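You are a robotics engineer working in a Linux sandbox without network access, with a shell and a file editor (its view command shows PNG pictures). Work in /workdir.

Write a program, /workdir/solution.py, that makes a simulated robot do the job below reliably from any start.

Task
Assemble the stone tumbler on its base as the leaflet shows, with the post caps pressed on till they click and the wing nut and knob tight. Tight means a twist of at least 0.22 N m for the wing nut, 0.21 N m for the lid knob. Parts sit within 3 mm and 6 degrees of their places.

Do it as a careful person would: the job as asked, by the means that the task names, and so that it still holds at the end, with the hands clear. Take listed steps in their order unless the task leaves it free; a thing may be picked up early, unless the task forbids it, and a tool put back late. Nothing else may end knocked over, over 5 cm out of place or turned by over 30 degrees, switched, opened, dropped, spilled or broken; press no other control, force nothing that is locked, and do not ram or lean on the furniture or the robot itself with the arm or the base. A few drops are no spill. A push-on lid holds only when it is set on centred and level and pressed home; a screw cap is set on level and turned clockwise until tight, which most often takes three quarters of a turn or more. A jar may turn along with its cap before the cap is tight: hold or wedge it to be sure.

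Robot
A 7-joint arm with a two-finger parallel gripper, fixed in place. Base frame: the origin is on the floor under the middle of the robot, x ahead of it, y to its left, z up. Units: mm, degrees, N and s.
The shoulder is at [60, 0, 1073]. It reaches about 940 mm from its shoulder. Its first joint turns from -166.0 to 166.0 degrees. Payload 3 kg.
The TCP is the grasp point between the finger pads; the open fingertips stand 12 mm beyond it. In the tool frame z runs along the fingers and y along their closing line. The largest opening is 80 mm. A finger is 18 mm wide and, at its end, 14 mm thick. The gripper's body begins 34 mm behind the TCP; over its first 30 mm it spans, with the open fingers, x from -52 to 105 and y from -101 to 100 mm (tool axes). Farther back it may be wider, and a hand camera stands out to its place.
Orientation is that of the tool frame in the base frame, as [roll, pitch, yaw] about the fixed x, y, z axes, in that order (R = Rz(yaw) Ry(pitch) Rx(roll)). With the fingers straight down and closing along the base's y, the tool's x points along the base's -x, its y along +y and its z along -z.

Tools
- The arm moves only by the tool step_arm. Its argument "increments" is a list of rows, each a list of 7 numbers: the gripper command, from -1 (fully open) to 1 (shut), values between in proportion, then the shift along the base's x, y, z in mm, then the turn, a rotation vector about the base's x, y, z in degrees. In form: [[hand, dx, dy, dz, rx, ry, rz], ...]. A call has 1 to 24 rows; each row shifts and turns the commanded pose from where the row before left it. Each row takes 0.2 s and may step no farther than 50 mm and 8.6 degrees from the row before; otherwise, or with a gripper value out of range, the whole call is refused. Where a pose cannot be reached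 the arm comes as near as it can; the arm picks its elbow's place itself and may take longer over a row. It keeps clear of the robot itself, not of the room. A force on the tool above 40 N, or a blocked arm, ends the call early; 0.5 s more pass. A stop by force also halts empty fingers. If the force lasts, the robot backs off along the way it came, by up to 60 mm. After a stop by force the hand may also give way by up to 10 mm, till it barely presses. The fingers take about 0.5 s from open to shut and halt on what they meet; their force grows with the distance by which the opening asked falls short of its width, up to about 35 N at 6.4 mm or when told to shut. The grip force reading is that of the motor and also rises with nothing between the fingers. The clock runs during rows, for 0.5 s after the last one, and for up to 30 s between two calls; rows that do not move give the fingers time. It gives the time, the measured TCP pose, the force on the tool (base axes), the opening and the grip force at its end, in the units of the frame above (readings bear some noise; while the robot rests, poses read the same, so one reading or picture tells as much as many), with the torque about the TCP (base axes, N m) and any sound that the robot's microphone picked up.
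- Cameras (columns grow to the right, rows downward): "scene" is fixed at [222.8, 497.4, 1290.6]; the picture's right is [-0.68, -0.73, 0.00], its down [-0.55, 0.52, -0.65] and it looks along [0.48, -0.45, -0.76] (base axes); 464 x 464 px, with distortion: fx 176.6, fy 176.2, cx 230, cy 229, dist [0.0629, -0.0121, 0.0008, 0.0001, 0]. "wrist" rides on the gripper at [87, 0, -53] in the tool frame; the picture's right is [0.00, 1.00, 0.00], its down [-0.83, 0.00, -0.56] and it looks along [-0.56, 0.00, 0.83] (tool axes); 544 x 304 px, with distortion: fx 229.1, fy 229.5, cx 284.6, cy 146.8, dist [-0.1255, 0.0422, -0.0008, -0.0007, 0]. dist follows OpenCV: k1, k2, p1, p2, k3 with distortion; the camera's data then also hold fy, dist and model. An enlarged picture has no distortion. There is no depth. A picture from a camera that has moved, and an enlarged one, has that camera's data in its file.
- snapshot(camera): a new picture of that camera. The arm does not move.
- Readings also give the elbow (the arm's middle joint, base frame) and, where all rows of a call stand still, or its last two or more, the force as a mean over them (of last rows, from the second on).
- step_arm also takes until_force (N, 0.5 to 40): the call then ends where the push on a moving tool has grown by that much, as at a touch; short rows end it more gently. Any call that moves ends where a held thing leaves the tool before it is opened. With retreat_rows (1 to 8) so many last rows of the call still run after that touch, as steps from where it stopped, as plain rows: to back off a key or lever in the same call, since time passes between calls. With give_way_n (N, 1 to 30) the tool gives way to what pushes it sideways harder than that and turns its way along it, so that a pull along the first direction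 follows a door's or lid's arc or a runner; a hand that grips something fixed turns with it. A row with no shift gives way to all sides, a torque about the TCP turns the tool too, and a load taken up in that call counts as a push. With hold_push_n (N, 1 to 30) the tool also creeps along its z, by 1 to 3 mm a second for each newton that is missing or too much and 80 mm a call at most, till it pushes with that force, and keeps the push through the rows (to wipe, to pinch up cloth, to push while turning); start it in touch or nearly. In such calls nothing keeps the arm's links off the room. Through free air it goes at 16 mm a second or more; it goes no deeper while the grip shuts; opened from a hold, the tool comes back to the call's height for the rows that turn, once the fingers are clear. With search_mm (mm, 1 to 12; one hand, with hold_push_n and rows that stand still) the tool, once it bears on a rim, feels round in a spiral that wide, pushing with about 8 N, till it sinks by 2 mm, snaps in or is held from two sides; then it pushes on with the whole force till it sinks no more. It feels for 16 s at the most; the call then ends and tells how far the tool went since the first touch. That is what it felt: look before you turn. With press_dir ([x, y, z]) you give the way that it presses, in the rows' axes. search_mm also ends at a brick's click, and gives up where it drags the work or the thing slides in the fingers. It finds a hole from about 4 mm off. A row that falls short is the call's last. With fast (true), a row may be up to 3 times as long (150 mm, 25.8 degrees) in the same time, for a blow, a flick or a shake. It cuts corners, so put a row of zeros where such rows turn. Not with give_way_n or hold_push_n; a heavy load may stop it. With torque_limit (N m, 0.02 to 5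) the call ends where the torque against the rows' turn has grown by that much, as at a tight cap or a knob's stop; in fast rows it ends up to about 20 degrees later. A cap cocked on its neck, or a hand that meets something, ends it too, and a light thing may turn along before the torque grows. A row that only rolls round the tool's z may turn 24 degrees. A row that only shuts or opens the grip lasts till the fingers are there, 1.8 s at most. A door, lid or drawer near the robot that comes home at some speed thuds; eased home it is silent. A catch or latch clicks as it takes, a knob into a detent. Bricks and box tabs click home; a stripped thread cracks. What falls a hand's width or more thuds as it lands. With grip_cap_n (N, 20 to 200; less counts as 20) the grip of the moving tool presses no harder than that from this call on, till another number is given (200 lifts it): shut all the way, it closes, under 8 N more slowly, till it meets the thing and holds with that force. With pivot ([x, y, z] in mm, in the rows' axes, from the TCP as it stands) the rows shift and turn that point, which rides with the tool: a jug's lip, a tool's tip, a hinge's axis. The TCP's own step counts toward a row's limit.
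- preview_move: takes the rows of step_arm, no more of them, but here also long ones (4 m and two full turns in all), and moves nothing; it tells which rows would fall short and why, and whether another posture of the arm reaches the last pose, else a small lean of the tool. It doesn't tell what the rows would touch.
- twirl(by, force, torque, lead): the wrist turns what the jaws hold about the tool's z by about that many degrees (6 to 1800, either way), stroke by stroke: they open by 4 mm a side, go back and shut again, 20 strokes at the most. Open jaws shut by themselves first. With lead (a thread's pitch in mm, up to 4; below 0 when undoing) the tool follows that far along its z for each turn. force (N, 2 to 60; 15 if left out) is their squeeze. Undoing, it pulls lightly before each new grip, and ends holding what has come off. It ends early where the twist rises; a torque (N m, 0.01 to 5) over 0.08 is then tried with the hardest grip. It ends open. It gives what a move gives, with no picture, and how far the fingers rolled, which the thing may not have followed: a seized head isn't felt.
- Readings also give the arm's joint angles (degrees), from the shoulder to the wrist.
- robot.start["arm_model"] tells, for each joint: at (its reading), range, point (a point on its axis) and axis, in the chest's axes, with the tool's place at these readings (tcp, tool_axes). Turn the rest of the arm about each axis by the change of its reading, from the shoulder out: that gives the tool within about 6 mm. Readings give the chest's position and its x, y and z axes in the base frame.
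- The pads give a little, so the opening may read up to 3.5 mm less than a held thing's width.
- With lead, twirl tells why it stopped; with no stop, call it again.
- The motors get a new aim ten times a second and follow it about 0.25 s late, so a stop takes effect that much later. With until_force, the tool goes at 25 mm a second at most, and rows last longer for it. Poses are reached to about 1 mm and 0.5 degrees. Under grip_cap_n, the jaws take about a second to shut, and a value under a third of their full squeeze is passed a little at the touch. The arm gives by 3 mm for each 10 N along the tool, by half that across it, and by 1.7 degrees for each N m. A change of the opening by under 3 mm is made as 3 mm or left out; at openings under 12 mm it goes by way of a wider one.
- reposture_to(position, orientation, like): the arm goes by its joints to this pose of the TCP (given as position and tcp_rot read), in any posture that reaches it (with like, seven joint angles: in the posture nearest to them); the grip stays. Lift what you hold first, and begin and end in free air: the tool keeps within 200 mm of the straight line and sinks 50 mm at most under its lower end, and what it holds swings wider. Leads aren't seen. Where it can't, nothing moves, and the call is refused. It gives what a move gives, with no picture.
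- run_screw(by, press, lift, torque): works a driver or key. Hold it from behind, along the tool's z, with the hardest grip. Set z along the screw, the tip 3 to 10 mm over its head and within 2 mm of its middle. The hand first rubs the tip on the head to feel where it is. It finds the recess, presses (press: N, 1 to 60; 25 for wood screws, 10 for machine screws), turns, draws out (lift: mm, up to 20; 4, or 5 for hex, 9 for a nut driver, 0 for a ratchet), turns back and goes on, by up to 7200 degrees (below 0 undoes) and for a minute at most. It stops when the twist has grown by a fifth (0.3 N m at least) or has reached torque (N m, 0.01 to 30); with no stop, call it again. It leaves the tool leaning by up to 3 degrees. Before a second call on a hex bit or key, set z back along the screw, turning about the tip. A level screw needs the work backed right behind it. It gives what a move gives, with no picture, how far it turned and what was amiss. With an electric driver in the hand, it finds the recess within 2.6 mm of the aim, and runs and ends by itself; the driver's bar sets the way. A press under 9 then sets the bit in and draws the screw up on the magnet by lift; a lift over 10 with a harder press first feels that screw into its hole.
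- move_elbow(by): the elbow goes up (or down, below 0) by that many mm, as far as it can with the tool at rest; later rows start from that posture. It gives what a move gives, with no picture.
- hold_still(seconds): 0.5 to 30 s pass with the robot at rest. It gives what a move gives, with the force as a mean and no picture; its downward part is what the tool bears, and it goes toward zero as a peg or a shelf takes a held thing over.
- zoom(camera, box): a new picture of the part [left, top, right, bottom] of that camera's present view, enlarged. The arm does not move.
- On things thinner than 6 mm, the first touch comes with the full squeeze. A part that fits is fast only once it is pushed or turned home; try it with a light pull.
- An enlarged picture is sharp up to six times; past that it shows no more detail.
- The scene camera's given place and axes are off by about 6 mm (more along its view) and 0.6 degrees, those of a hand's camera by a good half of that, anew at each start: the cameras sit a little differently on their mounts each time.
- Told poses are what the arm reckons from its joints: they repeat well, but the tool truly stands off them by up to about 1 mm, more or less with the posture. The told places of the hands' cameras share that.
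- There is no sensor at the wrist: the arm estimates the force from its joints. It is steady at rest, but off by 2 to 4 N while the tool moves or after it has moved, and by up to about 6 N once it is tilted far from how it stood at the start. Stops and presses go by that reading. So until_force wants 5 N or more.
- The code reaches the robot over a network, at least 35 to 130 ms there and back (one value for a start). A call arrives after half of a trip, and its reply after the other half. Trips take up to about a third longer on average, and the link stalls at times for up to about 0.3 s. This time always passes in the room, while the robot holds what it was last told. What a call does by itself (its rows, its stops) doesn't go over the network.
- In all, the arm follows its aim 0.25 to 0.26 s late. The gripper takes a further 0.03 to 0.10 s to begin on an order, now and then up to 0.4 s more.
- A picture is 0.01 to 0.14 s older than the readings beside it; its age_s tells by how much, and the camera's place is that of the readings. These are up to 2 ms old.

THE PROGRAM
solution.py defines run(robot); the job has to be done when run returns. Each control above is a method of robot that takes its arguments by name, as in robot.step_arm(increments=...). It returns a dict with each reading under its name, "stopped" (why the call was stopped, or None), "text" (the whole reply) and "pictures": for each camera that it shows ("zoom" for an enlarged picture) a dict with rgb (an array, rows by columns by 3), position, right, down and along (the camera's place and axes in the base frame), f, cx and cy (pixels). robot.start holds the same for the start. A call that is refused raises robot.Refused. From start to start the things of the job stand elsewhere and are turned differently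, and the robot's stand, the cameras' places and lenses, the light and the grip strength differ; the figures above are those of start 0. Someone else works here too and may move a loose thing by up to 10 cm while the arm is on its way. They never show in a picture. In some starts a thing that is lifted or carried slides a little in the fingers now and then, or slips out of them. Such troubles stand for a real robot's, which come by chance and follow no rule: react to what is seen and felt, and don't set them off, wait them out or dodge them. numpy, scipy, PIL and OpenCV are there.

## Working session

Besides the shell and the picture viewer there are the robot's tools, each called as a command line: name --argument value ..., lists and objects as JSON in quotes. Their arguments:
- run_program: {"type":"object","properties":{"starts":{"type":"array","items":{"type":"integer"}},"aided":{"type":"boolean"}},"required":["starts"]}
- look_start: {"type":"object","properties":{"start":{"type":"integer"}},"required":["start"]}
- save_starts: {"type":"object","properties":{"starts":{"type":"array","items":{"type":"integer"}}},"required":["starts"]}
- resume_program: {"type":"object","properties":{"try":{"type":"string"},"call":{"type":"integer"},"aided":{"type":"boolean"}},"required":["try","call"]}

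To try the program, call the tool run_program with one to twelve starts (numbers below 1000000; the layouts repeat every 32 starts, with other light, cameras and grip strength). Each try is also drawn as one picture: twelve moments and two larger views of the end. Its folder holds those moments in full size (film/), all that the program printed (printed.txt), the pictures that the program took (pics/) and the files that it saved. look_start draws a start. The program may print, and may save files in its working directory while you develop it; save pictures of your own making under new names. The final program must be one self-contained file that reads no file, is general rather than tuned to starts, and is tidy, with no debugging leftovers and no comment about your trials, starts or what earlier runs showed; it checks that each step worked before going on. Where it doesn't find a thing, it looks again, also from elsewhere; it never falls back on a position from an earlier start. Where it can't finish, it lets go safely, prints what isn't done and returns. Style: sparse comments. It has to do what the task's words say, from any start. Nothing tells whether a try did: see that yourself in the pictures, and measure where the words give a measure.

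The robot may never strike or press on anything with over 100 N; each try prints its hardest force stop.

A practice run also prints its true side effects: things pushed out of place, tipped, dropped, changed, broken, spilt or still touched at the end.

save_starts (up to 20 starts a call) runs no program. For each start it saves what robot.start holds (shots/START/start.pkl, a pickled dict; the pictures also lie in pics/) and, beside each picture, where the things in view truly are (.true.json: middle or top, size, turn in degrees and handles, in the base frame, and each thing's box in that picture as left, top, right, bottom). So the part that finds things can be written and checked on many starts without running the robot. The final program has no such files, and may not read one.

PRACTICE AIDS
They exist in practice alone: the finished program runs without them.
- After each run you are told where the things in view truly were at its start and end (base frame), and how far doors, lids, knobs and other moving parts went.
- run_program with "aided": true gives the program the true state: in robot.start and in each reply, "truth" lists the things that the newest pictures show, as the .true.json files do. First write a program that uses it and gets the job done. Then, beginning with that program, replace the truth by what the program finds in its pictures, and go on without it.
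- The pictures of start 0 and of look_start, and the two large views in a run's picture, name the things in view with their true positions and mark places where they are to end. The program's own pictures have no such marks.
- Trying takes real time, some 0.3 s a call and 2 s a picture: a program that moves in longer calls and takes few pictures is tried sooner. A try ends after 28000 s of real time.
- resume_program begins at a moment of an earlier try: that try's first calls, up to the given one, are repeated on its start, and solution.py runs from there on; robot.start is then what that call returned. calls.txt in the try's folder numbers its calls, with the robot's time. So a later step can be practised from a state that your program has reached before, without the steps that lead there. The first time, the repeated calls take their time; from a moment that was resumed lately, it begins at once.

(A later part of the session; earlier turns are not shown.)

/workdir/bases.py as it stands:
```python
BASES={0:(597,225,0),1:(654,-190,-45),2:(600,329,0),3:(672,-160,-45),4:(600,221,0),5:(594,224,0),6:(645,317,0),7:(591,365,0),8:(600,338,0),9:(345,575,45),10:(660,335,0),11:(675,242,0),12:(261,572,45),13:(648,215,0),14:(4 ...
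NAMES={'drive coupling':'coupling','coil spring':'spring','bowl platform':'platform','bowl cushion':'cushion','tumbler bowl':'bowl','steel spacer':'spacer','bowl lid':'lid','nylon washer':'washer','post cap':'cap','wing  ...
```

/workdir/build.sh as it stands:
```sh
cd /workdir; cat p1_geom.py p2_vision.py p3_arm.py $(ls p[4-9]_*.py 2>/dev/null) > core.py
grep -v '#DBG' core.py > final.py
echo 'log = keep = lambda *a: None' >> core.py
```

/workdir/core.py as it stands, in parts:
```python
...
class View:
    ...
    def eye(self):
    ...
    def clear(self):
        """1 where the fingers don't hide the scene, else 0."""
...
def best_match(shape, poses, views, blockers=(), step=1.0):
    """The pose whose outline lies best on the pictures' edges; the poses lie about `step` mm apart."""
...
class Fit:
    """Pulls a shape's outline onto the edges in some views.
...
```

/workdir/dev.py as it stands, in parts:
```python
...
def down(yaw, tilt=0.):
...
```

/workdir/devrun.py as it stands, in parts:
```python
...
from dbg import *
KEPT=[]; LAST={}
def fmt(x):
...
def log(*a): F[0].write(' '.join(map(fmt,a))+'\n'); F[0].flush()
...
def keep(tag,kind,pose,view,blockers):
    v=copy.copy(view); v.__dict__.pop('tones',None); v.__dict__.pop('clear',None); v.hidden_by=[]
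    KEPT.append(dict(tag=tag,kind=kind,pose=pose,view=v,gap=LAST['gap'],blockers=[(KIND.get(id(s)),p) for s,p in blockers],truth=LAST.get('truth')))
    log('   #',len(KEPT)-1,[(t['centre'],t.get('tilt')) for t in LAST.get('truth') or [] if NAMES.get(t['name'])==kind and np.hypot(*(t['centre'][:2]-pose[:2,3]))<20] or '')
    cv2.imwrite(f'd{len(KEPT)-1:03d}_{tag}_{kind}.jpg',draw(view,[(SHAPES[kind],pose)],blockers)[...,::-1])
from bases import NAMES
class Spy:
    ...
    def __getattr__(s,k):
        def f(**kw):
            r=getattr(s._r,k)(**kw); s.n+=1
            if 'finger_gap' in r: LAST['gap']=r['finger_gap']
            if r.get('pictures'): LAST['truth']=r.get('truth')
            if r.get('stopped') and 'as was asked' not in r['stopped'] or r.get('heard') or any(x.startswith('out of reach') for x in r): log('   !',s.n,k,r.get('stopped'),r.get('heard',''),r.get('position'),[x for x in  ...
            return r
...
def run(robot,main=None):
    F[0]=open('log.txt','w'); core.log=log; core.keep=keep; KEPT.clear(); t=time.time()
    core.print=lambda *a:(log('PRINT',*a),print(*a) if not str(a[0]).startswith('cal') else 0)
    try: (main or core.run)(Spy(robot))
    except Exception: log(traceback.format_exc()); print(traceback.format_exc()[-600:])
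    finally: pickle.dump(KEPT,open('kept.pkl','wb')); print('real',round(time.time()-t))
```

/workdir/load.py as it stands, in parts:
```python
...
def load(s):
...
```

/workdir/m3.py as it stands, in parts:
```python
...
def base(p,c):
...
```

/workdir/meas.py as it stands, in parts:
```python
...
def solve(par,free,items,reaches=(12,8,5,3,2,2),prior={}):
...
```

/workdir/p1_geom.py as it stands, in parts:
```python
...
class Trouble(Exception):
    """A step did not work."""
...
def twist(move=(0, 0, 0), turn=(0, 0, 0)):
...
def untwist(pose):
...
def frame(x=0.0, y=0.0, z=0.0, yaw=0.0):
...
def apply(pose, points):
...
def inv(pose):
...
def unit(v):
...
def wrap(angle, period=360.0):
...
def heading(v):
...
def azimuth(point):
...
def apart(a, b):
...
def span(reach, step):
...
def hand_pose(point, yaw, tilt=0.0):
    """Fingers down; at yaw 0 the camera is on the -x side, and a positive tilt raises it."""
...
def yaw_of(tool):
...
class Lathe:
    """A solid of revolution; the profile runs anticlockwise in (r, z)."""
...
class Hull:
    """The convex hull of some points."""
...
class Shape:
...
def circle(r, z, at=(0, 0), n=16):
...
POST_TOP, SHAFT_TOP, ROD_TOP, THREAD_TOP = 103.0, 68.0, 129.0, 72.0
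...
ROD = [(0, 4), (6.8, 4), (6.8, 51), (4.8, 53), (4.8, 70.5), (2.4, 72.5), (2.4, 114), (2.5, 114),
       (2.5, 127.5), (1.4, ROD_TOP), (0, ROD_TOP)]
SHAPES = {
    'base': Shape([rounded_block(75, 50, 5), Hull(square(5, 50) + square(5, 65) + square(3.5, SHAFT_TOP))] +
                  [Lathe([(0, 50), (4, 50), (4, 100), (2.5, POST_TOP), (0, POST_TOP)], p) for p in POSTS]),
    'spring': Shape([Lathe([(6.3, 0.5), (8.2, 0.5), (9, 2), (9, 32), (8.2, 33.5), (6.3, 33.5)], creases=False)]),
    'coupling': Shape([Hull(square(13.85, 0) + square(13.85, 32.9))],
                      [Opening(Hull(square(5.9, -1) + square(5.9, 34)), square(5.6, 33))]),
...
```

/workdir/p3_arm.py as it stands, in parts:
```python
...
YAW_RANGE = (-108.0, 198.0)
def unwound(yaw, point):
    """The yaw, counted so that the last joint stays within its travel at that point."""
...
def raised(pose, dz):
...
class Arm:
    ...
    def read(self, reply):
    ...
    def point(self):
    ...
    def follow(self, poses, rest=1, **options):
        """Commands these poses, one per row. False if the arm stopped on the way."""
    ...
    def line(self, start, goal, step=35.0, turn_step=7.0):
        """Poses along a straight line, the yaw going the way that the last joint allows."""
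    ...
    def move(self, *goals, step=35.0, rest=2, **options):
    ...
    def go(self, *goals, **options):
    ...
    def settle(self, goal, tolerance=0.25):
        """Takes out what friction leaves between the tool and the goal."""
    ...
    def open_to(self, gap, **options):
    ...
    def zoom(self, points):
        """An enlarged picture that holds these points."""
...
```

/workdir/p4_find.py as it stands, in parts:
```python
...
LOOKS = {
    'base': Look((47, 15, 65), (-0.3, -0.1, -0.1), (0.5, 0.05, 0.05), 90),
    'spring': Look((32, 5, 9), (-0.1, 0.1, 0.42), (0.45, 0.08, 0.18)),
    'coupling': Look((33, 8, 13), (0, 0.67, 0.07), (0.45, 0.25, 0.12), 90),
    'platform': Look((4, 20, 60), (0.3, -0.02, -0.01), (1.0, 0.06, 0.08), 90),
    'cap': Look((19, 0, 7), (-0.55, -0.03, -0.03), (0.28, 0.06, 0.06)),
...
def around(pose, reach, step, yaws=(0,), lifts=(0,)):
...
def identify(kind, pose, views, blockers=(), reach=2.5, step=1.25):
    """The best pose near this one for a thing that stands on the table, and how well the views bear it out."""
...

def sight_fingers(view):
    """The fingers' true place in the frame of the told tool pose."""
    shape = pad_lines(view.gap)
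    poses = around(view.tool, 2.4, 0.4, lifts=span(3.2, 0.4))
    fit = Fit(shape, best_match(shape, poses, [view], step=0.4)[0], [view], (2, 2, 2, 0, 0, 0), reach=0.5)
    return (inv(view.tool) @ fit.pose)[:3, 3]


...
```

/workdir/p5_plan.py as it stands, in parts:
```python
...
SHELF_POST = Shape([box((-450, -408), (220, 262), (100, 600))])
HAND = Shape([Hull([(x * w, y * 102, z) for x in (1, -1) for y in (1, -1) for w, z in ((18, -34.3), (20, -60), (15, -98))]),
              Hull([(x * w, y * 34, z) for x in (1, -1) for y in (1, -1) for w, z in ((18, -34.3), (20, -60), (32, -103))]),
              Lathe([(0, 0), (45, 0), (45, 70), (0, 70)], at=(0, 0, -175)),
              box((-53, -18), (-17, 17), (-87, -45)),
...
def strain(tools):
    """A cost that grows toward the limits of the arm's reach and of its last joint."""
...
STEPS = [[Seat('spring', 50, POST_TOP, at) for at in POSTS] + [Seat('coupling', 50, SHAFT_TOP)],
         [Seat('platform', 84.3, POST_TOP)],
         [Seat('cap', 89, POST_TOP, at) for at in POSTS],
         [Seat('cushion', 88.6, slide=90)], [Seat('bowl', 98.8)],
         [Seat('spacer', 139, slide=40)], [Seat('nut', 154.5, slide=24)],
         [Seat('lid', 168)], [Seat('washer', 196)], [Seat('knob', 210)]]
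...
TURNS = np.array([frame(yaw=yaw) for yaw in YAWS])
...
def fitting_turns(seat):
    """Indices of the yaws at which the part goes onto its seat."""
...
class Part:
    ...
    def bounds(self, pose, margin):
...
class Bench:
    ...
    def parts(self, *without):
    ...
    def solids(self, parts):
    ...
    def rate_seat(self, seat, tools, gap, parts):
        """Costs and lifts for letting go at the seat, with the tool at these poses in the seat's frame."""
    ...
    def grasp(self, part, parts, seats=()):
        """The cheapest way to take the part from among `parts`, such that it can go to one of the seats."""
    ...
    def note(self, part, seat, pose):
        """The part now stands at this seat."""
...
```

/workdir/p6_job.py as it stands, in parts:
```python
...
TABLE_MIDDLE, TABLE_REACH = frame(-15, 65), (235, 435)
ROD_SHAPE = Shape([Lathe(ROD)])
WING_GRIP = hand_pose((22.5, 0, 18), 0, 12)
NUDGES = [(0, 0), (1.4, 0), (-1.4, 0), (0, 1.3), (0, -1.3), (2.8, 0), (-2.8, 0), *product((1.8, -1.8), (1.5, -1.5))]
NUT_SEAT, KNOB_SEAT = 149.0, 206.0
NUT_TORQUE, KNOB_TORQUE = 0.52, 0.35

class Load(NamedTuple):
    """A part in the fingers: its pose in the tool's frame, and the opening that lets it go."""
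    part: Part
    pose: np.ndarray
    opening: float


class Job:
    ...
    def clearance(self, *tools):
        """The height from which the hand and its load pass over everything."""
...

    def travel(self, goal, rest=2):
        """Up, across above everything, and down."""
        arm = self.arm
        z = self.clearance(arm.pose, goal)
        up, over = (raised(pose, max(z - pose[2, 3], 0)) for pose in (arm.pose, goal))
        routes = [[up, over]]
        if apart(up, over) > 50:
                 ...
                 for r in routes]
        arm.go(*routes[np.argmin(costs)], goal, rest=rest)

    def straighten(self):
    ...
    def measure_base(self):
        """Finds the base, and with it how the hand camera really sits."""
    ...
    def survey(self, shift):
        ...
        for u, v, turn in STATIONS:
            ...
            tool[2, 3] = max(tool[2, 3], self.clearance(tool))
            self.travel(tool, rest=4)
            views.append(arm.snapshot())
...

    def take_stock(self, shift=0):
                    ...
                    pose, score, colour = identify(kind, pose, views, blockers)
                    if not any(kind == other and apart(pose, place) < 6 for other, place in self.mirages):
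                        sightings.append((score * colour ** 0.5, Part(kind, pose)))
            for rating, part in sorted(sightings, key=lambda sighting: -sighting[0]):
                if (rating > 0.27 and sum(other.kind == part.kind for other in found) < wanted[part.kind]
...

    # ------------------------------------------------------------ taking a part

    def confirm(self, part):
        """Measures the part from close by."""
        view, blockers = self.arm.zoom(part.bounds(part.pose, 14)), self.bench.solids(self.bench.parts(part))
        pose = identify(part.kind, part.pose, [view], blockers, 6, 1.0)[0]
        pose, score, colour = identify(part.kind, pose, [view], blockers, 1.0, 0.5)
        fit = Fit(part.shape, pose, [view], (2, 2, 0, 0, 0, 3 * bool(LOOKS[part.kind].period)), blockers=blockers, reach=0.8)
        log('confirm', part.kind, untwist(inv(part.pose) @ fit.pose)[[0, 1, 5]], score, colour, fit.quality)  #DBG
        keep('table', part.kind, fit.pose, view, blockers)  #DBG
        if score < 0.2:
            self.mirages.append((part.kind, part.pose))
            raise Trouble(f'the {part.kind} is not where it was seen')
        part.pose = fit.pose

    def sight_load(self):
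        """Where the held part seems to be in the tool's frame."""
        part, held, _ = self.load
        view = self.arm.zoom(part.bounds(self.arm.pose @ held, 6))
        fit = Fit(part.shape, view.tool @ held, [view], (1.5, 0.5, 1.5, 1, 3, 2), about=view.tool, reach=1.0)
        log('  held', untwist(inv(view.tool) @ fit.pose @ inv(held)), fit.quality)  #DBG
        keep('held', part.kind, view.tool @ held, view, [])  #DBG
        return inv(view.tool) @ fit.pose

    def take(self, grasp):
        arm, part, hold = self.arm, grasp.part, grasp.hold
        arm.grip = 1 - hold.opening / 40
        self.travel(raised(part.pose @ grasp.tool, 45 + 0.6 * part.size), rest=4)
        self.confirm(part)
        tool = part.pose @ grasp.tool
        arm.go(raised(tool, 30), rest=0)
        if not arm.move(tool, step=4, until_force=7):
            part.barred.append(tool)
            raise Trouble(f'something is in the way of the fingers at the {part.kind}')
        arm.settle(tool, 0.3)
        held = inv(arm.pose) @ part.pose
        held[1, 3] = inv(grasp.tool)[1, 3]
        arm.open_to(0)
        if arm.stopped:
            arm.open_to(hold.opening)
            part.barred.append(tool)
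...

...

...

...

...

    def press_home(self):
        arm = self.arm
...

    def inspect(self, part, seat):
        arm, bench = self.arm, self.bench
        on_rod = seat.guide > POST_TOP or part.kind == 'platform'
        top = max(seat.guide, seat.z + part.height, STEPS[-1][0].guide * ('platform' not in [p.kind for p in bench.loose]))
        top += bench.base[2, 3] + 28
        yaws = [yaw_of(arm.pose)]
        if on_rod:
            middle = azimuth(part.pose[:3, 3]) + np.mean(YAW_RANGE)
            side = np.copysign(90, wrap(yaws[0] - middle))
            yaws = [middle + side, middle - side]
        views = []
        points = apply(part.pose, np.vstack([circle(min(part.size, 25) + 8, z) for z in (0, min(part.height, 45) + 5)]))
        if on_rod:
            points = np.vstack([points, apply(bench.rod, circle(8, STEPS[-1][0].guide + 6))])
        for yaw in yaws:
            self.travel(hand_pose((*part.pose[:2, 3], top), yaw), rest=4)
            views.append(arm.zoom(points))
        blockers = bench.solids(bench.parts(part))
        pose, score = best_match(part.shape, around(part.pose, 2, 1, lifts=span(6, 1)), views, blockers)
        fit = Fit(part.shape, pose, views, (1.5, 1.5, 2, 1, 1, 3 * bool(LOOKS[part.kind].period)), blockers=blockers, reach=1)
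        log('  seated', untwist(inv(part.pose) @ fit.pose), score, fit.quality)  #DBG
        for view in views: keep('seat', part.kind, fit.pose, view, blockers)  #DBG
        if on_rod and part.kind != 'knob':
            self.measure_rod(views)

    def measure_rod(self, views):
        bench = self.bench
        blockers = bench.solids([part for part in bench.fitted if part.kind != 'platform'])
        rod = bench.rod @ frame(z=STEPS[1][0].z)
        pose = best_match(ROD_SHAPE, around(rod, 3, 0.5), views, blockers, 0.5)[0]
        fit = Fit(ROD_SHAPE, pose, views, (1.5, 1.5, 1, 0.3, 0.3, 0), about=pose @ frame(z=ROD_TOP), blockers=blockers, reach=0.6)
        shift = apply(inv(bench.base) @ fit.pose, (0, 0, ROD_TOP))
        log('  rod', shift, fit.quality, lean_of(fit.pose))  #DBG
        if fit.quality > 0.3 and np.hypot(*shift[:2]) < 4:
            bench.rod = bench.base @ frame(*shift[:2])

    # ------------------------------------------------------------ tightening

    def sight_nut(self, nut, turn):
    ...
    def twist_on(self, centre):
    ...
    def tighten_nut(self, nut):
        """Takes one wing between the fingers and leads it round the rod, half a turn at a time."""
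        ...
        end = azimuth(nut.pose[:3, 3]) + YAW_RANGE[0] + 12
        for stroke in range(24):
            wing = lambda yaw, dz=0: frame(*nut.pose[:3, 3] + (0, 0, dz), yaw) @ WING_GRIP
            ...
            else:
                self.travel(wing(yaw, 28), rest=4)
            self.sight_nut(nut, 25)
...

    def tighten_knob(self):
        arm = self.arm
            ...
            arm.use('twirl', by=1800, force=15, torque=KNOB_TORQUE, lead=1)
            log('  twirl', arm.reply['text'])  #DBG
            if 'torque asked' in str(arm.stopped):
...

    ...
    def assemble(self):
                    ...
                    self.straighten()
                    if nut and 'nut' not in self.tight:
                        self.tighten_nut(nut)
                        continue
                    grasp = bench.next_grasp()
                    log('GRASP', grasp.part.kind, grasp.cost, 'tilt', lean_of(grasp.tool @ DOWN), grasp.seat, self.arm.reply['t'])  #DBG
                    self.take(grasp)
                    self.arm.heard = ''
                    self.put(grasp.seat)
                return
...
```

```bash
cd /workdir && python3 - <<'E'
s=open('p5_plan.py').read()
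old=s[s.index("HAND = Shape(["):s.index("              Lathe([(0, 0), (45, 0)")]
s=s.replace(old,"""HAND = Shape([Hull([(sx * x, sy * y, z) for sx in (1, -1) for sy in (1, -1) for x, y, z in
                    ((18, 102, -34.3), (21, 102, -60), (18, 102, -98), (33, 36, -88), (33, 36, -104))]),
""")
open('p5_plan.py','w').write(s)

s=open('p4_find.py').read()
s=s.replace('''def sight_fingers(view):''','''def crossing(poses, views):
    """The last pose, shifted to where the views' bearings on the thing cross."""
    across = np.array([unit((pose[:2, 3] - view.eye[:2])[::-1] * (1, -1)) for pose, view in zip(poses, views)])
    misses = [line @ (pose - poses[-1])[:2, 3] for line, pose in zip(across, poses)]
    return frame(*np.linalg.solve(across.T @ across + 0.02 * np.eye(2), across.T @ misses)) @ poses[-1]


def sight_fingers(view):''')
open('p4_find.py','w').write(s)

s=open('p6_job.py').read()
a=s.index("    # ------------------------------------------------------------ taking a part"); b=s.index("    def press_home(self):")
s=s[:a]+'''    # ------------------------------------------------------------ taking a part

    def sideways(self, tool):
        """The yaw a quarter turn from the tool's, on the side with room in the last joint."""
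        yaw = unwound(yaw_of(tool), tool[:3, 3])
        return yaw - np.copysign(90, yaw - azimuth(tool[:3, 3]) - np.mean(YAW_RANGE))

    def sight_loose(self, part, reach):
        view, blockers = self.arm.zoom(part.bounds(part.pose, 8 + reach)), self.bench.solids(self.bench.parts(part))
        pose = identify(part.kind, part.pose, [view], blockers, reach, 1.0)[0]
        pose, score, colour = identify(part.kind, pose, [view], blockers, 1.0, 0.5)
        fit = Fit(part.shape, pose, [view], (2, 2, 0, 0, 0, 3 * bool(LOOKS[part.kind].period)), blockers=blockers, reach=0.8)
        log('  sight', part.kind, untwist(inv(part.pose) @ fit.pose)[[0, 1, 5]], score, colour, fit.quality)  #DBG
        keep('table', part.kind, fit.pose, view, blockers)  #DBG
        return fit.pose, view, score

    def approach(self, grasp):
        """Brings the hand over the part, measuring it from two sides on the way."""
        part = grasp.part
        hover = raised(part.pose @ grasp.tool, 45 + 0.6 * part.size)
        aside = frame(*part.pose[:3, 3], self.sideways(hover) - yaw_of(hover)) @ frame(*-part.pose[:3, 3]) @ hover
        aside = min(aside, hand_pose(hover[:3, 3], yaw_of(aside)), key=lambda tool: strain(raised(tool, 150)[None])[0])
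        aside[2, 3] = max(hover[2, 3], self.clearance(aside, hover))
        self.travel(aside, grasp.hold.opening)
        first = self.sight_loose(part, 6)
        if first[2] > 0.3:
            part.pose = first[0]
        self.travel(raised(part.pose @ grasp.tool, 45 + 0.6 * part.size))
        pose, view, score = self.sight_loose(part, 4)
        if score < 0.3:
            self.mirages.append((part.kind, part.pose))
            raise Trouble(f'the {part.kind} is not where it was seen')
        part.pose = crossing([first[0], pose], [first[1], view]) if first[2] > 0.3 and apart(first[0], pose) < 4 else pose
        log('  crossing', untwist(inv(frame(yaw=yaw_of(hover))) @ frame(*(part.pose - pose)[:3, 3]))[:2])  #DBG

    def sight_load(self):
        """Where the held part seems to be in the tool's frame, and how well that fits."""
        part, held = self.load.part, self.load.pose
        view = self.arm.zoom(part.bounds(self.arm.pose @ held, 8))
        pivot, big = frame(*view.tool[:3, 3], yaw_of(view.tool)), part.size > 40
        poses = [pivot @ twist((0, 0, z), (0, swing, 0)) @ inv(pivot) @ view.tool @ held
                 for z in span(8, 0.5) for swing in span(8 * big, 0.5)]
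        pose, score = best_match(part.shape, poses, [view], step=0.7)
        freedom = (0.5, 0.5, 2, 1.5, 2, 2) if big else (0, 0.3, 2, 0, 0, 0)
        fit = Fit(part.shape, pose, [view], freedom, about=pivot, reach=1.0 if big else 0.5)
        log('  held', untwist(inv(pivot) @ fit.pose @ inv(view.tool @ held) @ pivot), score, fit.quality)  #DBG
        keep('held', part.kind, view.tool @ held, view, [])  #DBG
        return inv(view.tool) @ fit.pose, score

    def take(self, grasp):
        arm, part, hold = self.arm, grasp.part, grasp.hold
        self.approach(grasp)
        tool = part.pose @ grasp.tool
        arm.go(raised(tool, 28), rest=0)
        if not (arm.move(tool, step=4, until_force=7) or arm.move(tool, step=2, until_force=7)):
            part.barred.append(tool)
            raise Trouble(f'something is in the way of the fingers at the {part.kind}')
        arm.settle(tool, 0.3)
        held = inv(arm.pose) @ part.pose
        held[1, 3] = inv(grasp.tool)[1, 3]
        arm.open_to(0)
        log('  gap', arm.gap, arm.force)  #DBG
        if arm.stopped or not max(hold.width - (10 if part.kind == 'cushion' else 3.5), 2.5) < arm.gap < hold.width + 2.2:
            arm.open_to(hold.opening)
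            part.barred.append(tool)
            raise Trouble(f'the fingers did not close on the {part.kind}')
        self.load = Load(part, held, hold.opening)
        self.load = self.load._replace(seen=self.sight_load())

    # ------------------------------------------------------------ setting it down

    def lower(self, z, force, slow=()):
        """Goes straight down to z, slowly near the `slow` heights; returns the height that it got to."""
        arm, heights = self.arm, [self.arm.aim[2, 3]]
        while heights[-1] > z:
            heights.append(max(heights[-1] - (1.5 if any(abs(heights[-1] - h) < 8 for h in slow) else 4), z))
        calm = arm.force  #DBG
        arm.follow([raised(arm.aim, h - heights[0]) for h in heights[1:]], 2, until_force=force)
        if arm.gap < 2.5:
            raise Trouble(f'the {self.load.part.kind} slipped out of the fingers')
        if arm.stopped: log('  touch', arm.point[2] - z, arm.force - calm)  #DBG
        return arm.point[2]

    def insert(self, tool, entry, lift):
        """Lowers the load over a post or the rod, to its seat or to `lift` above that."""
        arm, seat = self.arm, tool[2, 3]
        arm.go(raised(tool, entry + 3), step=8)
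        arm.settle(raised(tool, entry + 3))
        for force in (8, 12, 0, 12):
            if force:
                z = self.lower(seat + (lift or -3), force, (seat + entry - 2, seat + lift))
            elif entry and not lift:
                arm.follow([], 3, hold_push_n=10, search_mm=4, press_dir=[0, 0, -1])
                log('  search', arm.reply['text'], arm.reply.keys())  #DBG
                arm.aim, z = arm.pose, arm.point[2]
            if z < seat + lift + (2.5 if entry < 5 else 4):
                return
        raise Trouble(f'the {self.load.part.kind} does not go onto its place')

    def carry(self, seat):
        """Brings the load over its seat; returns its pose there and how far above that it can be let go."""
        arm, bench = self.arm, self.bench
        part, held, opening, _ = self.load
        turns = TURNS[fitting_turns(seat)]
        cost, lifts = bench.rate_seat(seat, turns @ inv(held), opening, bench.parts(part))
        i = np.argmin(cost + np.abs(wrap(yaw_of(bench.target(seat) @ turns @ inv(held)) - yaw_of(arm.pose))) / 400)
        if np.isinf(cost[i]):
            raise Trouble(f'there is no room to set the {part.kind} down')
        target = bench.target(seat) @ turns[i]
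        self.travel(raised(target @ inv(held), max(seat.guide - seat.z, 0) + 22))
        return target, lifts[i]

    def put(self, seat):
        arm, bench, part = self.arm, self.bench, self.load.part
        target, lift = self.carry(seat)
        seen, score = self.sight_load()
        held = seen @ inv(self.load.seen[0]) @ self.load.pose
        slid = np.linalg.norm((held - self.load.pose)[:3, 3])
        log('  slid', slid)  #DBG
        if slid > (1.5 if part.size > 40 else 0.6):
            self.load = self.load._replace(pose=held, seen=(seen, score))
            if seat.guide and part.size < 40 and slid > 2.5:
                raise Trouble(f'the {part.kind} slid in the fingers')
            target, lift = self.carry(seat)
        arm.heard = ''
        self.insert(target @ inv(self.load.pose), max(seat.guide - seat.z, 0), lift)
        log('  put', seat, 'lift', lift, 'at', untwist(inv(target) @ arm.pose @ self.load.pose), arm.force)  #DBG
        if seat.guide and part.kind == 'cap':
            self.press_home()
        if seat.guide and part.kind == 'knob':
            self.tighten_knob()
        arm.open_to(self.load.opening)
        self.load = None
        bench.note(part, seat, target)
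        if seat.guide:
            self.inspect(part, seat)

'''+s[b:]
s=s.replace('''    """A part in the fingers: its pose in the tool's frame, and the opening that lets it go."""
    part: Part
    pose: np.ndarray
    opening: float
''','''    """A part in the fingers: its pose in the tool's frame, the opening that lets it go, and how it looked at first."""
    part: Part
    pose: np.ndarray
    opening: float
    seen: tuple = None
''')
s=s.replace('''    def travel(self, goal, rest=2):
        """Up, across above everything, and down."""''','''    def travel(self, goal, opening=None):
        """Up, across above everything, and down."""''')
s=s.replace("""        arm.go(*routes[np.argmin(costs)], goal, rest=rest)
""","""        if opening:
            arm.go(up, rest=0)
            arm.grip = 1 - opening / 40
        arm.go(*routes[np.argmin(costs)], goal, rest=3)
""")
s=s.replace("self.travel(tool, rest=4)","self.travel(tool, 80)").replace("self.travel(hand_pose((*part.pose[:2, 3], top), yaw), rest=4)","self.travel(hand_pose((*part.pose[:2, 3], top), yaw))").replace("self.travel(wing(yaw, 28), rest=4)","self.travel(wing(yaw, 28), 20)")
s=s.replace("""                    if not any(kind == other and apart(pose, place) < 6 for other, place in self.mirages):
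                        sightings.append((score * colour ** 0.5, Part(kind, pose)))
""","""                    doubts = sum(kind == other and apart(pose, place) < 6 for other, place in self.mirages)
                    sightings.append((score * colour ** 0.5 * 0.7 ** doubts, Part(kind, pose)))
""")
s=s.replace("                    self.arm.heard = ''\n","")
a=s.index("    def inspect(self"); b=s.index("    # ------------------------------------------------------------ tightening")
s=s[:a]+'''    def inspect(self, part, seat):
        """Checks that the part sits where it should, and sees where the rod stands now."""
        arm, bench = self.arm, self.bench
        rod_up = any(other.kind == 'platform' for other in bench.fitted)
        tool = hand_pose(apply(part.pose, (0, 0, max(seat.guide - seat.z, part.height) + 28)), yaw_of(arm.pose))
        if rod_up:
            tool[2, 3] = self.clearance(tool)
        self.travel(tool)
        points = apply(part.pose, np.vstack([circle(min(part.size, 70) + 8, z) for z in (-3, min(part.height, 45) + 8)]))
        view, blockers = arm.zoom(points), bench.solids(bench.parts(part))
        pose, score = best_match(part.shape, around(part.pose, 2, 1, lifts=span(6, 1)), [view], blockers)
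        fit = Fit(part.shape, pose, [view], (1, 1, 2, 0, 0, 3 * bool(LOOKS[part.kind].period)), blockers=blockers, reach=1)
        log('  seated', untwist(inv(part.pose) @ fit.pose)[[0, 1, 2, 5]], score, fit.quality)  #DBG
        keep('seat', part.kind, fit.pose, view, blockers)  #DBG

    def measure_rod(self):
        arm, bench = self.arm, self.bench
        blockers = bench.solids([part for part in bench.fitted if part.kind != 'platform'])
        tip = bench.rod @ frame(z=STEPS[-1][0].guide)
        tool = hand_pose(apply(tip, (0, 0, 30)), yaw_of(arm.pose))
        poses, views = [], []
        for yaw in (yaw_of(tool), self.sideways(tool)):
            self.travel(hand_pose(tool[:3, 3], yaw), 30)
            view = arm.zoom(apply(tip, circle(7, 4).tolist() + circle(7, -24).tolist()))
            pose, score = best_match(ROD_TIP, around(tip, 3.6, 0.3), [view], blockers, 0.3)
            fit = Fit(ROD_TIP, pose, [view], (1, 1, 0, 0, 0, 0), blockers=blockers, reach=0.3)
            log('  rod', apply(inv(bench.base), fit.pose[:3, 3])[:2], score, fit.quality)  #DBG
            keep('rod', 'rod', fit.pose, view, blockers)  #DBG
            if score > 0.2:
                poses, views = poses + [fit.pose], views + [view]
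        if poses:
            bench.rod = frame(*(crossing(poses, views) - bench.base)[:2, 3]) @ bench.base
            log('  rod at', apply(inv(bench.base), bench.rod[:3, 3])[:2])  #DBG

'''+s[b:]
s=s.replace("ROD_SHAPE = Shape([Lathe(ROD)])","ROD_TIP = Shape([Lathe([(0, 0), (2.45, 0), (2.45, 28.5), (1.4, 30), (0, 30)], at=(0, 0, -30))])")
s=s.replace("NUDGES = [(0, 0), (1.4, 0), (-1.4, 0), (0, 1.3), (0, -1.3), (2.8, 0), (-2.8, 0), *product((1.8, -1.8), (1.5, -1.5))]\n","")
s=s.replace("""                    if nut and 'nut' not in self.tight:
                        self.tighten_nut(nut)
""","""                    if nut and 'nut' not in self.tight:
                        self.measure_rod()
                        self.tighten_nut(nut)
""").replace("""                    self.take(grasp)
""","""                    if grasp.seat.guide > POST_TOP and grasp.part.kind != 'cushion':
                        self.measure_rod()
                    self.take(grasp)
""")
a=s.index("        for stroke in range(24):"); b=s.index("    def tighten_knob")
s=s[:a]+'''        centre = nut.pose[:3, 3].copy()

        def wing(yaw, dz=0.0):
            return frame(*centre + (0, 0, dz), yaw) @ WING_GRIP

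        def orbit(start, stop, dz=0.0):
            return [wing(yaw, dz) for yaw in np.linspace(start, stop, int(abs(stop - start) / 8) + 2)[1:]]

        for stroke in range(24):
            yaw = end + 100 + (heading(nut.pose[:2, 0]) - end - 100) % 180
            if stroke:
                arm.follow(arm.line(arm.pose, raised(arm.pose, 28), 10) + orbit(unwound(yaw_of(arm.pose), centre), yaw, 28), 2)
            else:
                self.travel(wing(yaw, 28), 20)
            self.sight_nut(nut, 25)
            yaw += wrap(heading(nut.pose[:2, 0]) - yaw, 180)
            arm.go(wing(yaw, 20), rest=0)
            if not (arm.move(wing(yaw), step=4, until_force=8) or arm.move(wing(yaw), step=2, until_force=8)):
                log('  fork blocked', arm.point, arm.force)  #DBG
                continue
            arm.open_to(11)
            if not arm.follow(orbit(yaw, end), 1, until_force=12):
                yaw = unwound(yaw_of(arm.pose), centre)
                while yaw > end and self.twist_on(centre) < NUT_TORQUE:
                    yaw -= 10 if self.twist_on(centre) < 0.7 * NUT_TORQUE else 5
                    if not arm.follow(arm.line(arm.aim, wing(yaw)), 3):
                        break
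                    log('  creep', yaw, self.twist_on(centre), arm.force)  #DBG
            twisted = self.twist_on(centre)
            log('  stroke', stroke, twisted, arm.reply['t'])  #DBG
            nut.pose = frame(*nut.pose[:3, 3], heading(arm.point - centre) + 12)
            arm.move(wing(heading(arm.point - centre) + 8), rest=0)
            arm.open_to(20)
            if twisted >= NUT_TORQUE:
                self.tight.add('nut')
                return
            centre[2] = max(centre[2] - 0.5, bench.base[2, 3] + NUT_SEAT)
        raise Trouble('the wing nut does not get tight')

'''+s[b:]
s=s.replace("NUT_TORQUE, KNOB_TORQUE = 0.52, 0.35","NUT_TORQUE, KNOB_TORQUE = 0.55, 0.35")
s=s.replace("log('  twirl', arm.reply['text'])","log('  twirl', arm.reply['fingers rolled'], arm.point)")
open('p6_job.py','w').write(s)

s=open('devrun.py').read()
s=s.replace("r=getattr(s._r,k)(**kw); s.n+=1","t0=time.time(); r=getattr(s._r,k)(**kw); s.n+=1; T=TIME.setdefault(k,[0,0]); T[0]+=1; T[1]+=round(time.time()-t0,1)")
s=s.replace("KEPT=[]; LAST={}","KEPT=[]; LAST={}; TIME={}; SH=dict(SHAPES,rod=ROD_TIP)").replace("[(SHAPES[kind],pose)]","[(SH[kind],pose)]")
s=s.replace("print('real',round(time.time()-t))","log('real',round(time.time()-t),TIME); TIME.clear()")
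open('devrun.py','w').write(s)
E
sh build.sh; cat > solution.py <<'E'
import sys; sys.path.insert(0,'/workdir')
import devrun
from dbg import *
def main(robot):
    j=Job(robot); a=j.arm; j.measure_base(); b=j.bench; z=b.base[2,3]
    b.loose=[Part('platform',frame(646,-64,z,86)),Part('bowl',frame(693,412,z)),Part('spring',frame(502,362,z)),Part('cap',frame(411,198,z)),Part('cap',frame(399,19,z))]
    for part,seat,offs in((b.loose[2],STEPS[0][0],[(3.5,0),(0,-4.5)]),(b.loose[3],STEPS[2][1],[(2.8,0)]),(b.loose[4],STEPS[2][2],[(-1,2.5)])):
        g=b.grasp(part,b.parts(part),[seat]); j.take(g); target,lift=j.carry(seat); j.sight_load()
        for o in offs:
            a.heard=''
            try: j.insert(frame(*o)@target@inv(j.load.pose),seat.guide-seat.z,0)
            except Trouble as e: devrun.log(e)
            devrun.log('END',o,untwist(inv(target)@a.pose@j.load.pose),a.force,a.heard,a.reply['t']); j.sight_load()
            if o is not offs[-1]: a.go(raised(a.pose,70),step=8)
        a.open_to(j.load.opening); j.load=None; part.pose=target; j.inspect(part,seat)
def run(robot): devrun.run(robot,main)
E
```

```text
(no output)
```

run_program --starts '[5]' --aided true

```text
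start 5: the program ran to its end; ended at 181 s after 107 calls; force stops 0; side effects: none; picture: runs/032_start5/film.png
truly, at the start (base frame, mm): drive coupling middle [775.0, 210.0, 746.0], turned 96.0 degrees; coil spring middle [501.0, 362.0, 747.0], turned -132.0 degrees; coil spring middle [741.0, 254.0, 747.0], turned -86.0 degrees; coil spring middle [684.0, 109.0, 747.0], turned -136.0 degrees; coil spring middle [727.0, 196.0, 747.0], turned -52.0 degrees; bowl platform middle [645.0, -65.0, 794.0], turned 176.0 degrees; bowl cushion middle [513.0, -31.0, 735.0], turned 5.0 degrees; tumbler bowl middle [692.0, 411.0, 767.0], turned 65.0 degrees; steel spacer middle [499.0, 84.0, 735.0], turned -111.0 degrees; bowl lid middle [452.0, 556.0, 744.0], turned -98.0 degrees; nylon washer middle [415.0, 318.0, 735.0], turned -85.0 degrees; post cap middle [558.0, 350.0, 740.0], turned 46.0 degrees; post cap middle [410.0, 197.0, 740.0], turned 161.0 degrees; post cap middle [458.0, 229.0, 740.0], turned -144.0 degrees; post cap middle [398.0, 19.0, 740.0], turned -121.0 degrees; wing nut middle [437.0, -52.0, 739.0], turned -147.0 degrees
truly, at the end (base frame, mm): drive coupling middle [775.0, 210.0, 746.0], turned 96.0 degrees; coil spring middle [648.0, 274.0, 797.0], turned -123.0 degrees; coil spring middle [741.0, 254.0, 747.0], turned -86.0 degrees; coil spring middle [684.0, 109.0, 747.0], turned -136.0 degrees; coil spring middle [727.0, 196.0, 747.0], turned -52.0 degrees; bowl platform middle [645.0, -65.0, 794.0], turned 176.0 degrees; bowl cushion middle [513.0, -31.0, 735.0], turned 5.0 degrees; tumbler bowl middle [692.0, 411.0, 767.0], turned 65.0 degrees; steel spacer middle [499.0, 84.0, 735.0], turned -111.0 degrees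; bowl lid middle [452.0, 556.0, 744.0], turned -98.0 degrees; nylon washer middle [415.0, 318.0, 735.0], turned -85.0 degrees; post cap middle [558.0, 350.0, 740.0], turned 46.0 degrees; post cap middle [548.0, 275.0, 829.0], turned 161.0 degrees; post cap middle [458.0, 229.0, 740.0], turned -144.0 degrees; post cap middle [548.0, 175.0, 829.0], turned -121.0 degrees; wing nut middle [437.0, -52.0, 739.0], turned -147.0 degrees
```

```bash
cd /workdir; grep -v '^position\|^tcp\|^ft_f\|^moment\|^finger\|^gripp\|^joint\|^elbow\|^chest' runs/032_start5/log.txt | cut -c1-420 | tail -n +7
```

```text
  sight spring [-0.49  0.14 -0.  ] 0.87 0.73 0.80
   # 0 [([501.0, 362.0, 747.0], 0)]
  sight spring [ 0.03 -0.2   0.  ] 0.86 0.55 0.64
   # 1 [([501.0, 362.0, 747.0], 0)]
  crossing [ 0.19 -0.  ]
  gap 18.00 [1.97 2.11 0.74]
  held [ 0.    0.31 -0.68 -0.   -0.   -0.  ] 0.80 0.51
   # 2 [([503.0, 361.0, 747.0], 0)]
  held [ 0.    0.07 -0.53 -0.   -0.   -0.  ] 0.80 0.55
   # 3 [([649.0, 276.0, 872.0], 0)]
  touch 56.80 [-1.5 -0.4 -0.1]
  touch 56.70 [-0.4  0.4  0.8]
   ! 44 step_arm stopped in row 3: it sank and bears again, or is held from two sides; the commanded pose is now the measured one  [649.0, 275.2, 809.7] []
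  search t: 77.3
mean force: [-0.65, 0.38, 3.06]
the tool went since the first touch: [-4.1, 0.5, -52.3]
stopped in row 3: it sank and bears again, or is held from two sides; the commanded pose is now the measured one dict_keys(['stopped', 'text', 't', 'position', 'tcp_rot', 'ft_force', 'mean force', 'moment', 'finger_gap', 'gripper_force', 'joint angles', 'elbow', "joints allow a turn about the tool's z of", 'the tool went since the first touch', 'chest position', 'chest axes', 'stopped in row 3', 'truth', 'pictures'])
END (3.5, 0) [-0.75  0.33  1.31  0.36  0.34  0.23] [-0.65  0.38  3.06]  77.30
  held [-0.   -0.23 -1.43 -0.    0.   -0.  ] 0.62 0.46
   # 4 [([649.0, 275.0, 798.0], 5)]
  touch 60.00 [-2.3 -0.9 -7.2]
  touch 60.00 [0.4 0.5 1.2]
   ! 54 step_arm stopped in row 3: it sank and bears again, or is held from two sides; the commanded pose is now the measured one  [647.8, 275.6, 812.4] []
  search t: 97.2
mean force: [0.18, 1.59, 3.89]
the tool went since the first touch: [-1.5, 4.6, -53.1]
stopped in row 3: it sank and bears again, or is held from two sides; the commanded pose is now the measured one dict_keys(['stopped', 'text', 't', 'position', 'tcp_rot', 'ft_force', 'mean force', 'moment', 'finger_gap', 'gripper_force', 'joint angles', 'elbow', "joints allow a turn about the tool's z of", 'the tool went since the first touch', 'chest position', 'chest axes', 'stopped in row 3', 'truth', 'pictures'])
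  touch 7.00 [ 0.02 -0.39 -4.39]
the spring does not go onto its place
END (0, -4.5) [-1.08  1.12  4.    0.54 -0.4  -0.07] [ 0.2  1.2 -0.5]  99.00
  held [-0.   -0.15 -4.05 -0.    0.   -0.  ] 0.61 0.53
   # 5 [([648.0, 276.0, 798.0], 4)]
  seated [-0.09  0.09 -0.4  -0.  ] 0.86 0.69
   # 6 [([648.0, 274.0, 797.0], 0)]
  sight cap [-0.48 -0.46  0.  ] 0.97 0.99 0.92
   # 7 [([410.0, 197.0, 740.0], 0)]
  sight cap [ 0.26  0.19 -0.  ] 0.96 0.96 0.76
   # 8 [([410.0, 197.0, 740.0], 0)]
  crossing [-0.26  0.  ]
  gap 17.10 [0.33 1.45 1.59]
  held [ 0.    0.08  0.1   0.   -0.   -0.  ] 0.81 0.48
   # 9 [([411.0, 196.0, 740.0], 0)]
  held [-0.    0.14  0.07  0.    0.    0.  ] 0.49 0.40
   # 10 [([549.0, 275.0, 865.0], 0)]
  touch 16.40 [ 0.4  0.3 -0.4]
  touch 16.40 [-0.6 -0.5  0.8]
   ! 79 step_arm stopped in row 3: it sank and bears again, or is held from two sides; the commanded pose is now the measured one snap [547.9, 274.8, 835.6] []
  search t: 139.1
mean force: [-0.24, 1.12, 5.26]
the tool went since the first touch: [-4.6, -0.5, -13.6]
heard: snap
stopped in row 3: it sank and bears again, or is held from two sides; the commanded pose is now the measured one dict_keys(['stopped', 'text', 't', 'position', 'tcp_rot', 'ft_force', 'mean force', 'moment', 'finger_gap', 'gripper_force', 'joint angles', 'elbow', "joints allow a turn about the tool's z of", 'the tool went since the first touch', 'chest position', 'chest axes', 'heard', 'stopped in row 3', 'truth', 'pi
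END (2.8, 0) [-1.4   0.14 -0.2   0.05 -0.44 -0.08] [-0.24  1.12  5.26] snap 139.10
  held [ 0.    0.09  0.12  0.    0.   -0.  ] 0.46 0.47
   # 11 [([548.0, 275.0, 829.0], 0)]
  seated [-0.57 -1.01  0.97  0.  ] 0.74 0.70
   # 12 [([548.0, 275.0, 829.0], 0)]
  sight cap [ 0.14  0.49 -0.  ] 0.98 0.88 0.94
   # 13 [([398.0, 19.0, 740.0], 0)]
  sight cap [ 0.16 -0.51  0.  ] 0.97 0.91 0.82
   # 14 [([398.0, 19.0, 740.0], 0)]
  crossing [-0.07  0.  ]
  gap 17.10 [-0.39  1.84 -0.38]
  held [ 0.    0.06 -0.61  0.   -0.   -0.  ] 0.83 0.59
   # 15 [([398.0, 18.0, 740.0], 0)]
  held [ 0.    0.04 -0.65  0.   -0.   -0.  ] 0.78 0.56
   # 16 [([548.0, 175.0, 866.0], 0)]
  touch 14.90 [ 0.2 -5.4  2. ]
   ! 103 step_arm stopped in row 12: the force on the tool changed by as much as was asked; the commanded pose now lies on the row's line, as far along as the tool got snap [549.3, 175.2, 836.1] []
  touch 3.40 [-1.43 -3.01  9.04]
END (-1, 2.5) [ 0.03  0.04  0.4  -0.27 -0.15 -0.01] [-0.13 -6.31 10.24] snap 176.70
  held [ 0.    0.05 -0.67  0.   -0.   -0.  ] 0.75 0.55
   # 17 [([548.0, 175.0, 830.0], 0)]
  seated [ 1.39 -0.1  -1.09 -0.  ] 0.85 0.64
   # 18 [([548.0, 175.0, 829.0], 0)]
real 148 {'zoom': [30, 16.499999999999996], 'step_arm': [76, 120.10000000000004], 'snapshot': [1, 0.6]}
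```

```bash
cd /workdir && ls && wc -l p*.py final.py core.py devrun.py solution.py
```

```text
__pycache__
bases.py
build.sh
collect.py
core.py
data
dbg.py
dev.py
devrun.py
exp.py
final.py
lay.py
load.py
m1.py
m2.py
m3.py
m4.py
m5.py
m6.py
meas.py
mont.py
ov.py
p1_geom.py
p2_vision.py
p3_arm.py
p4_find.py
p5_plan.py
p6_job.py
pics
runs
shots
solution.py
start0
t1.py
t10.py
t11.py
t12.py
t13.py
t14.py
t2.py
t3.py
t4.py
t5.py
t6.py
t7.py
t8.py
t9.py
v.png
v1.png
   279 p1_geom.py
   184 p2_vision.py
   121 p3_arm.py
   155 p4_find.py
   323 p5_plan.py
   472 p6_job.py
  1505 final.py
  1535 core.py
    32 devrun.py
    16 solution.py
  4622 total
```

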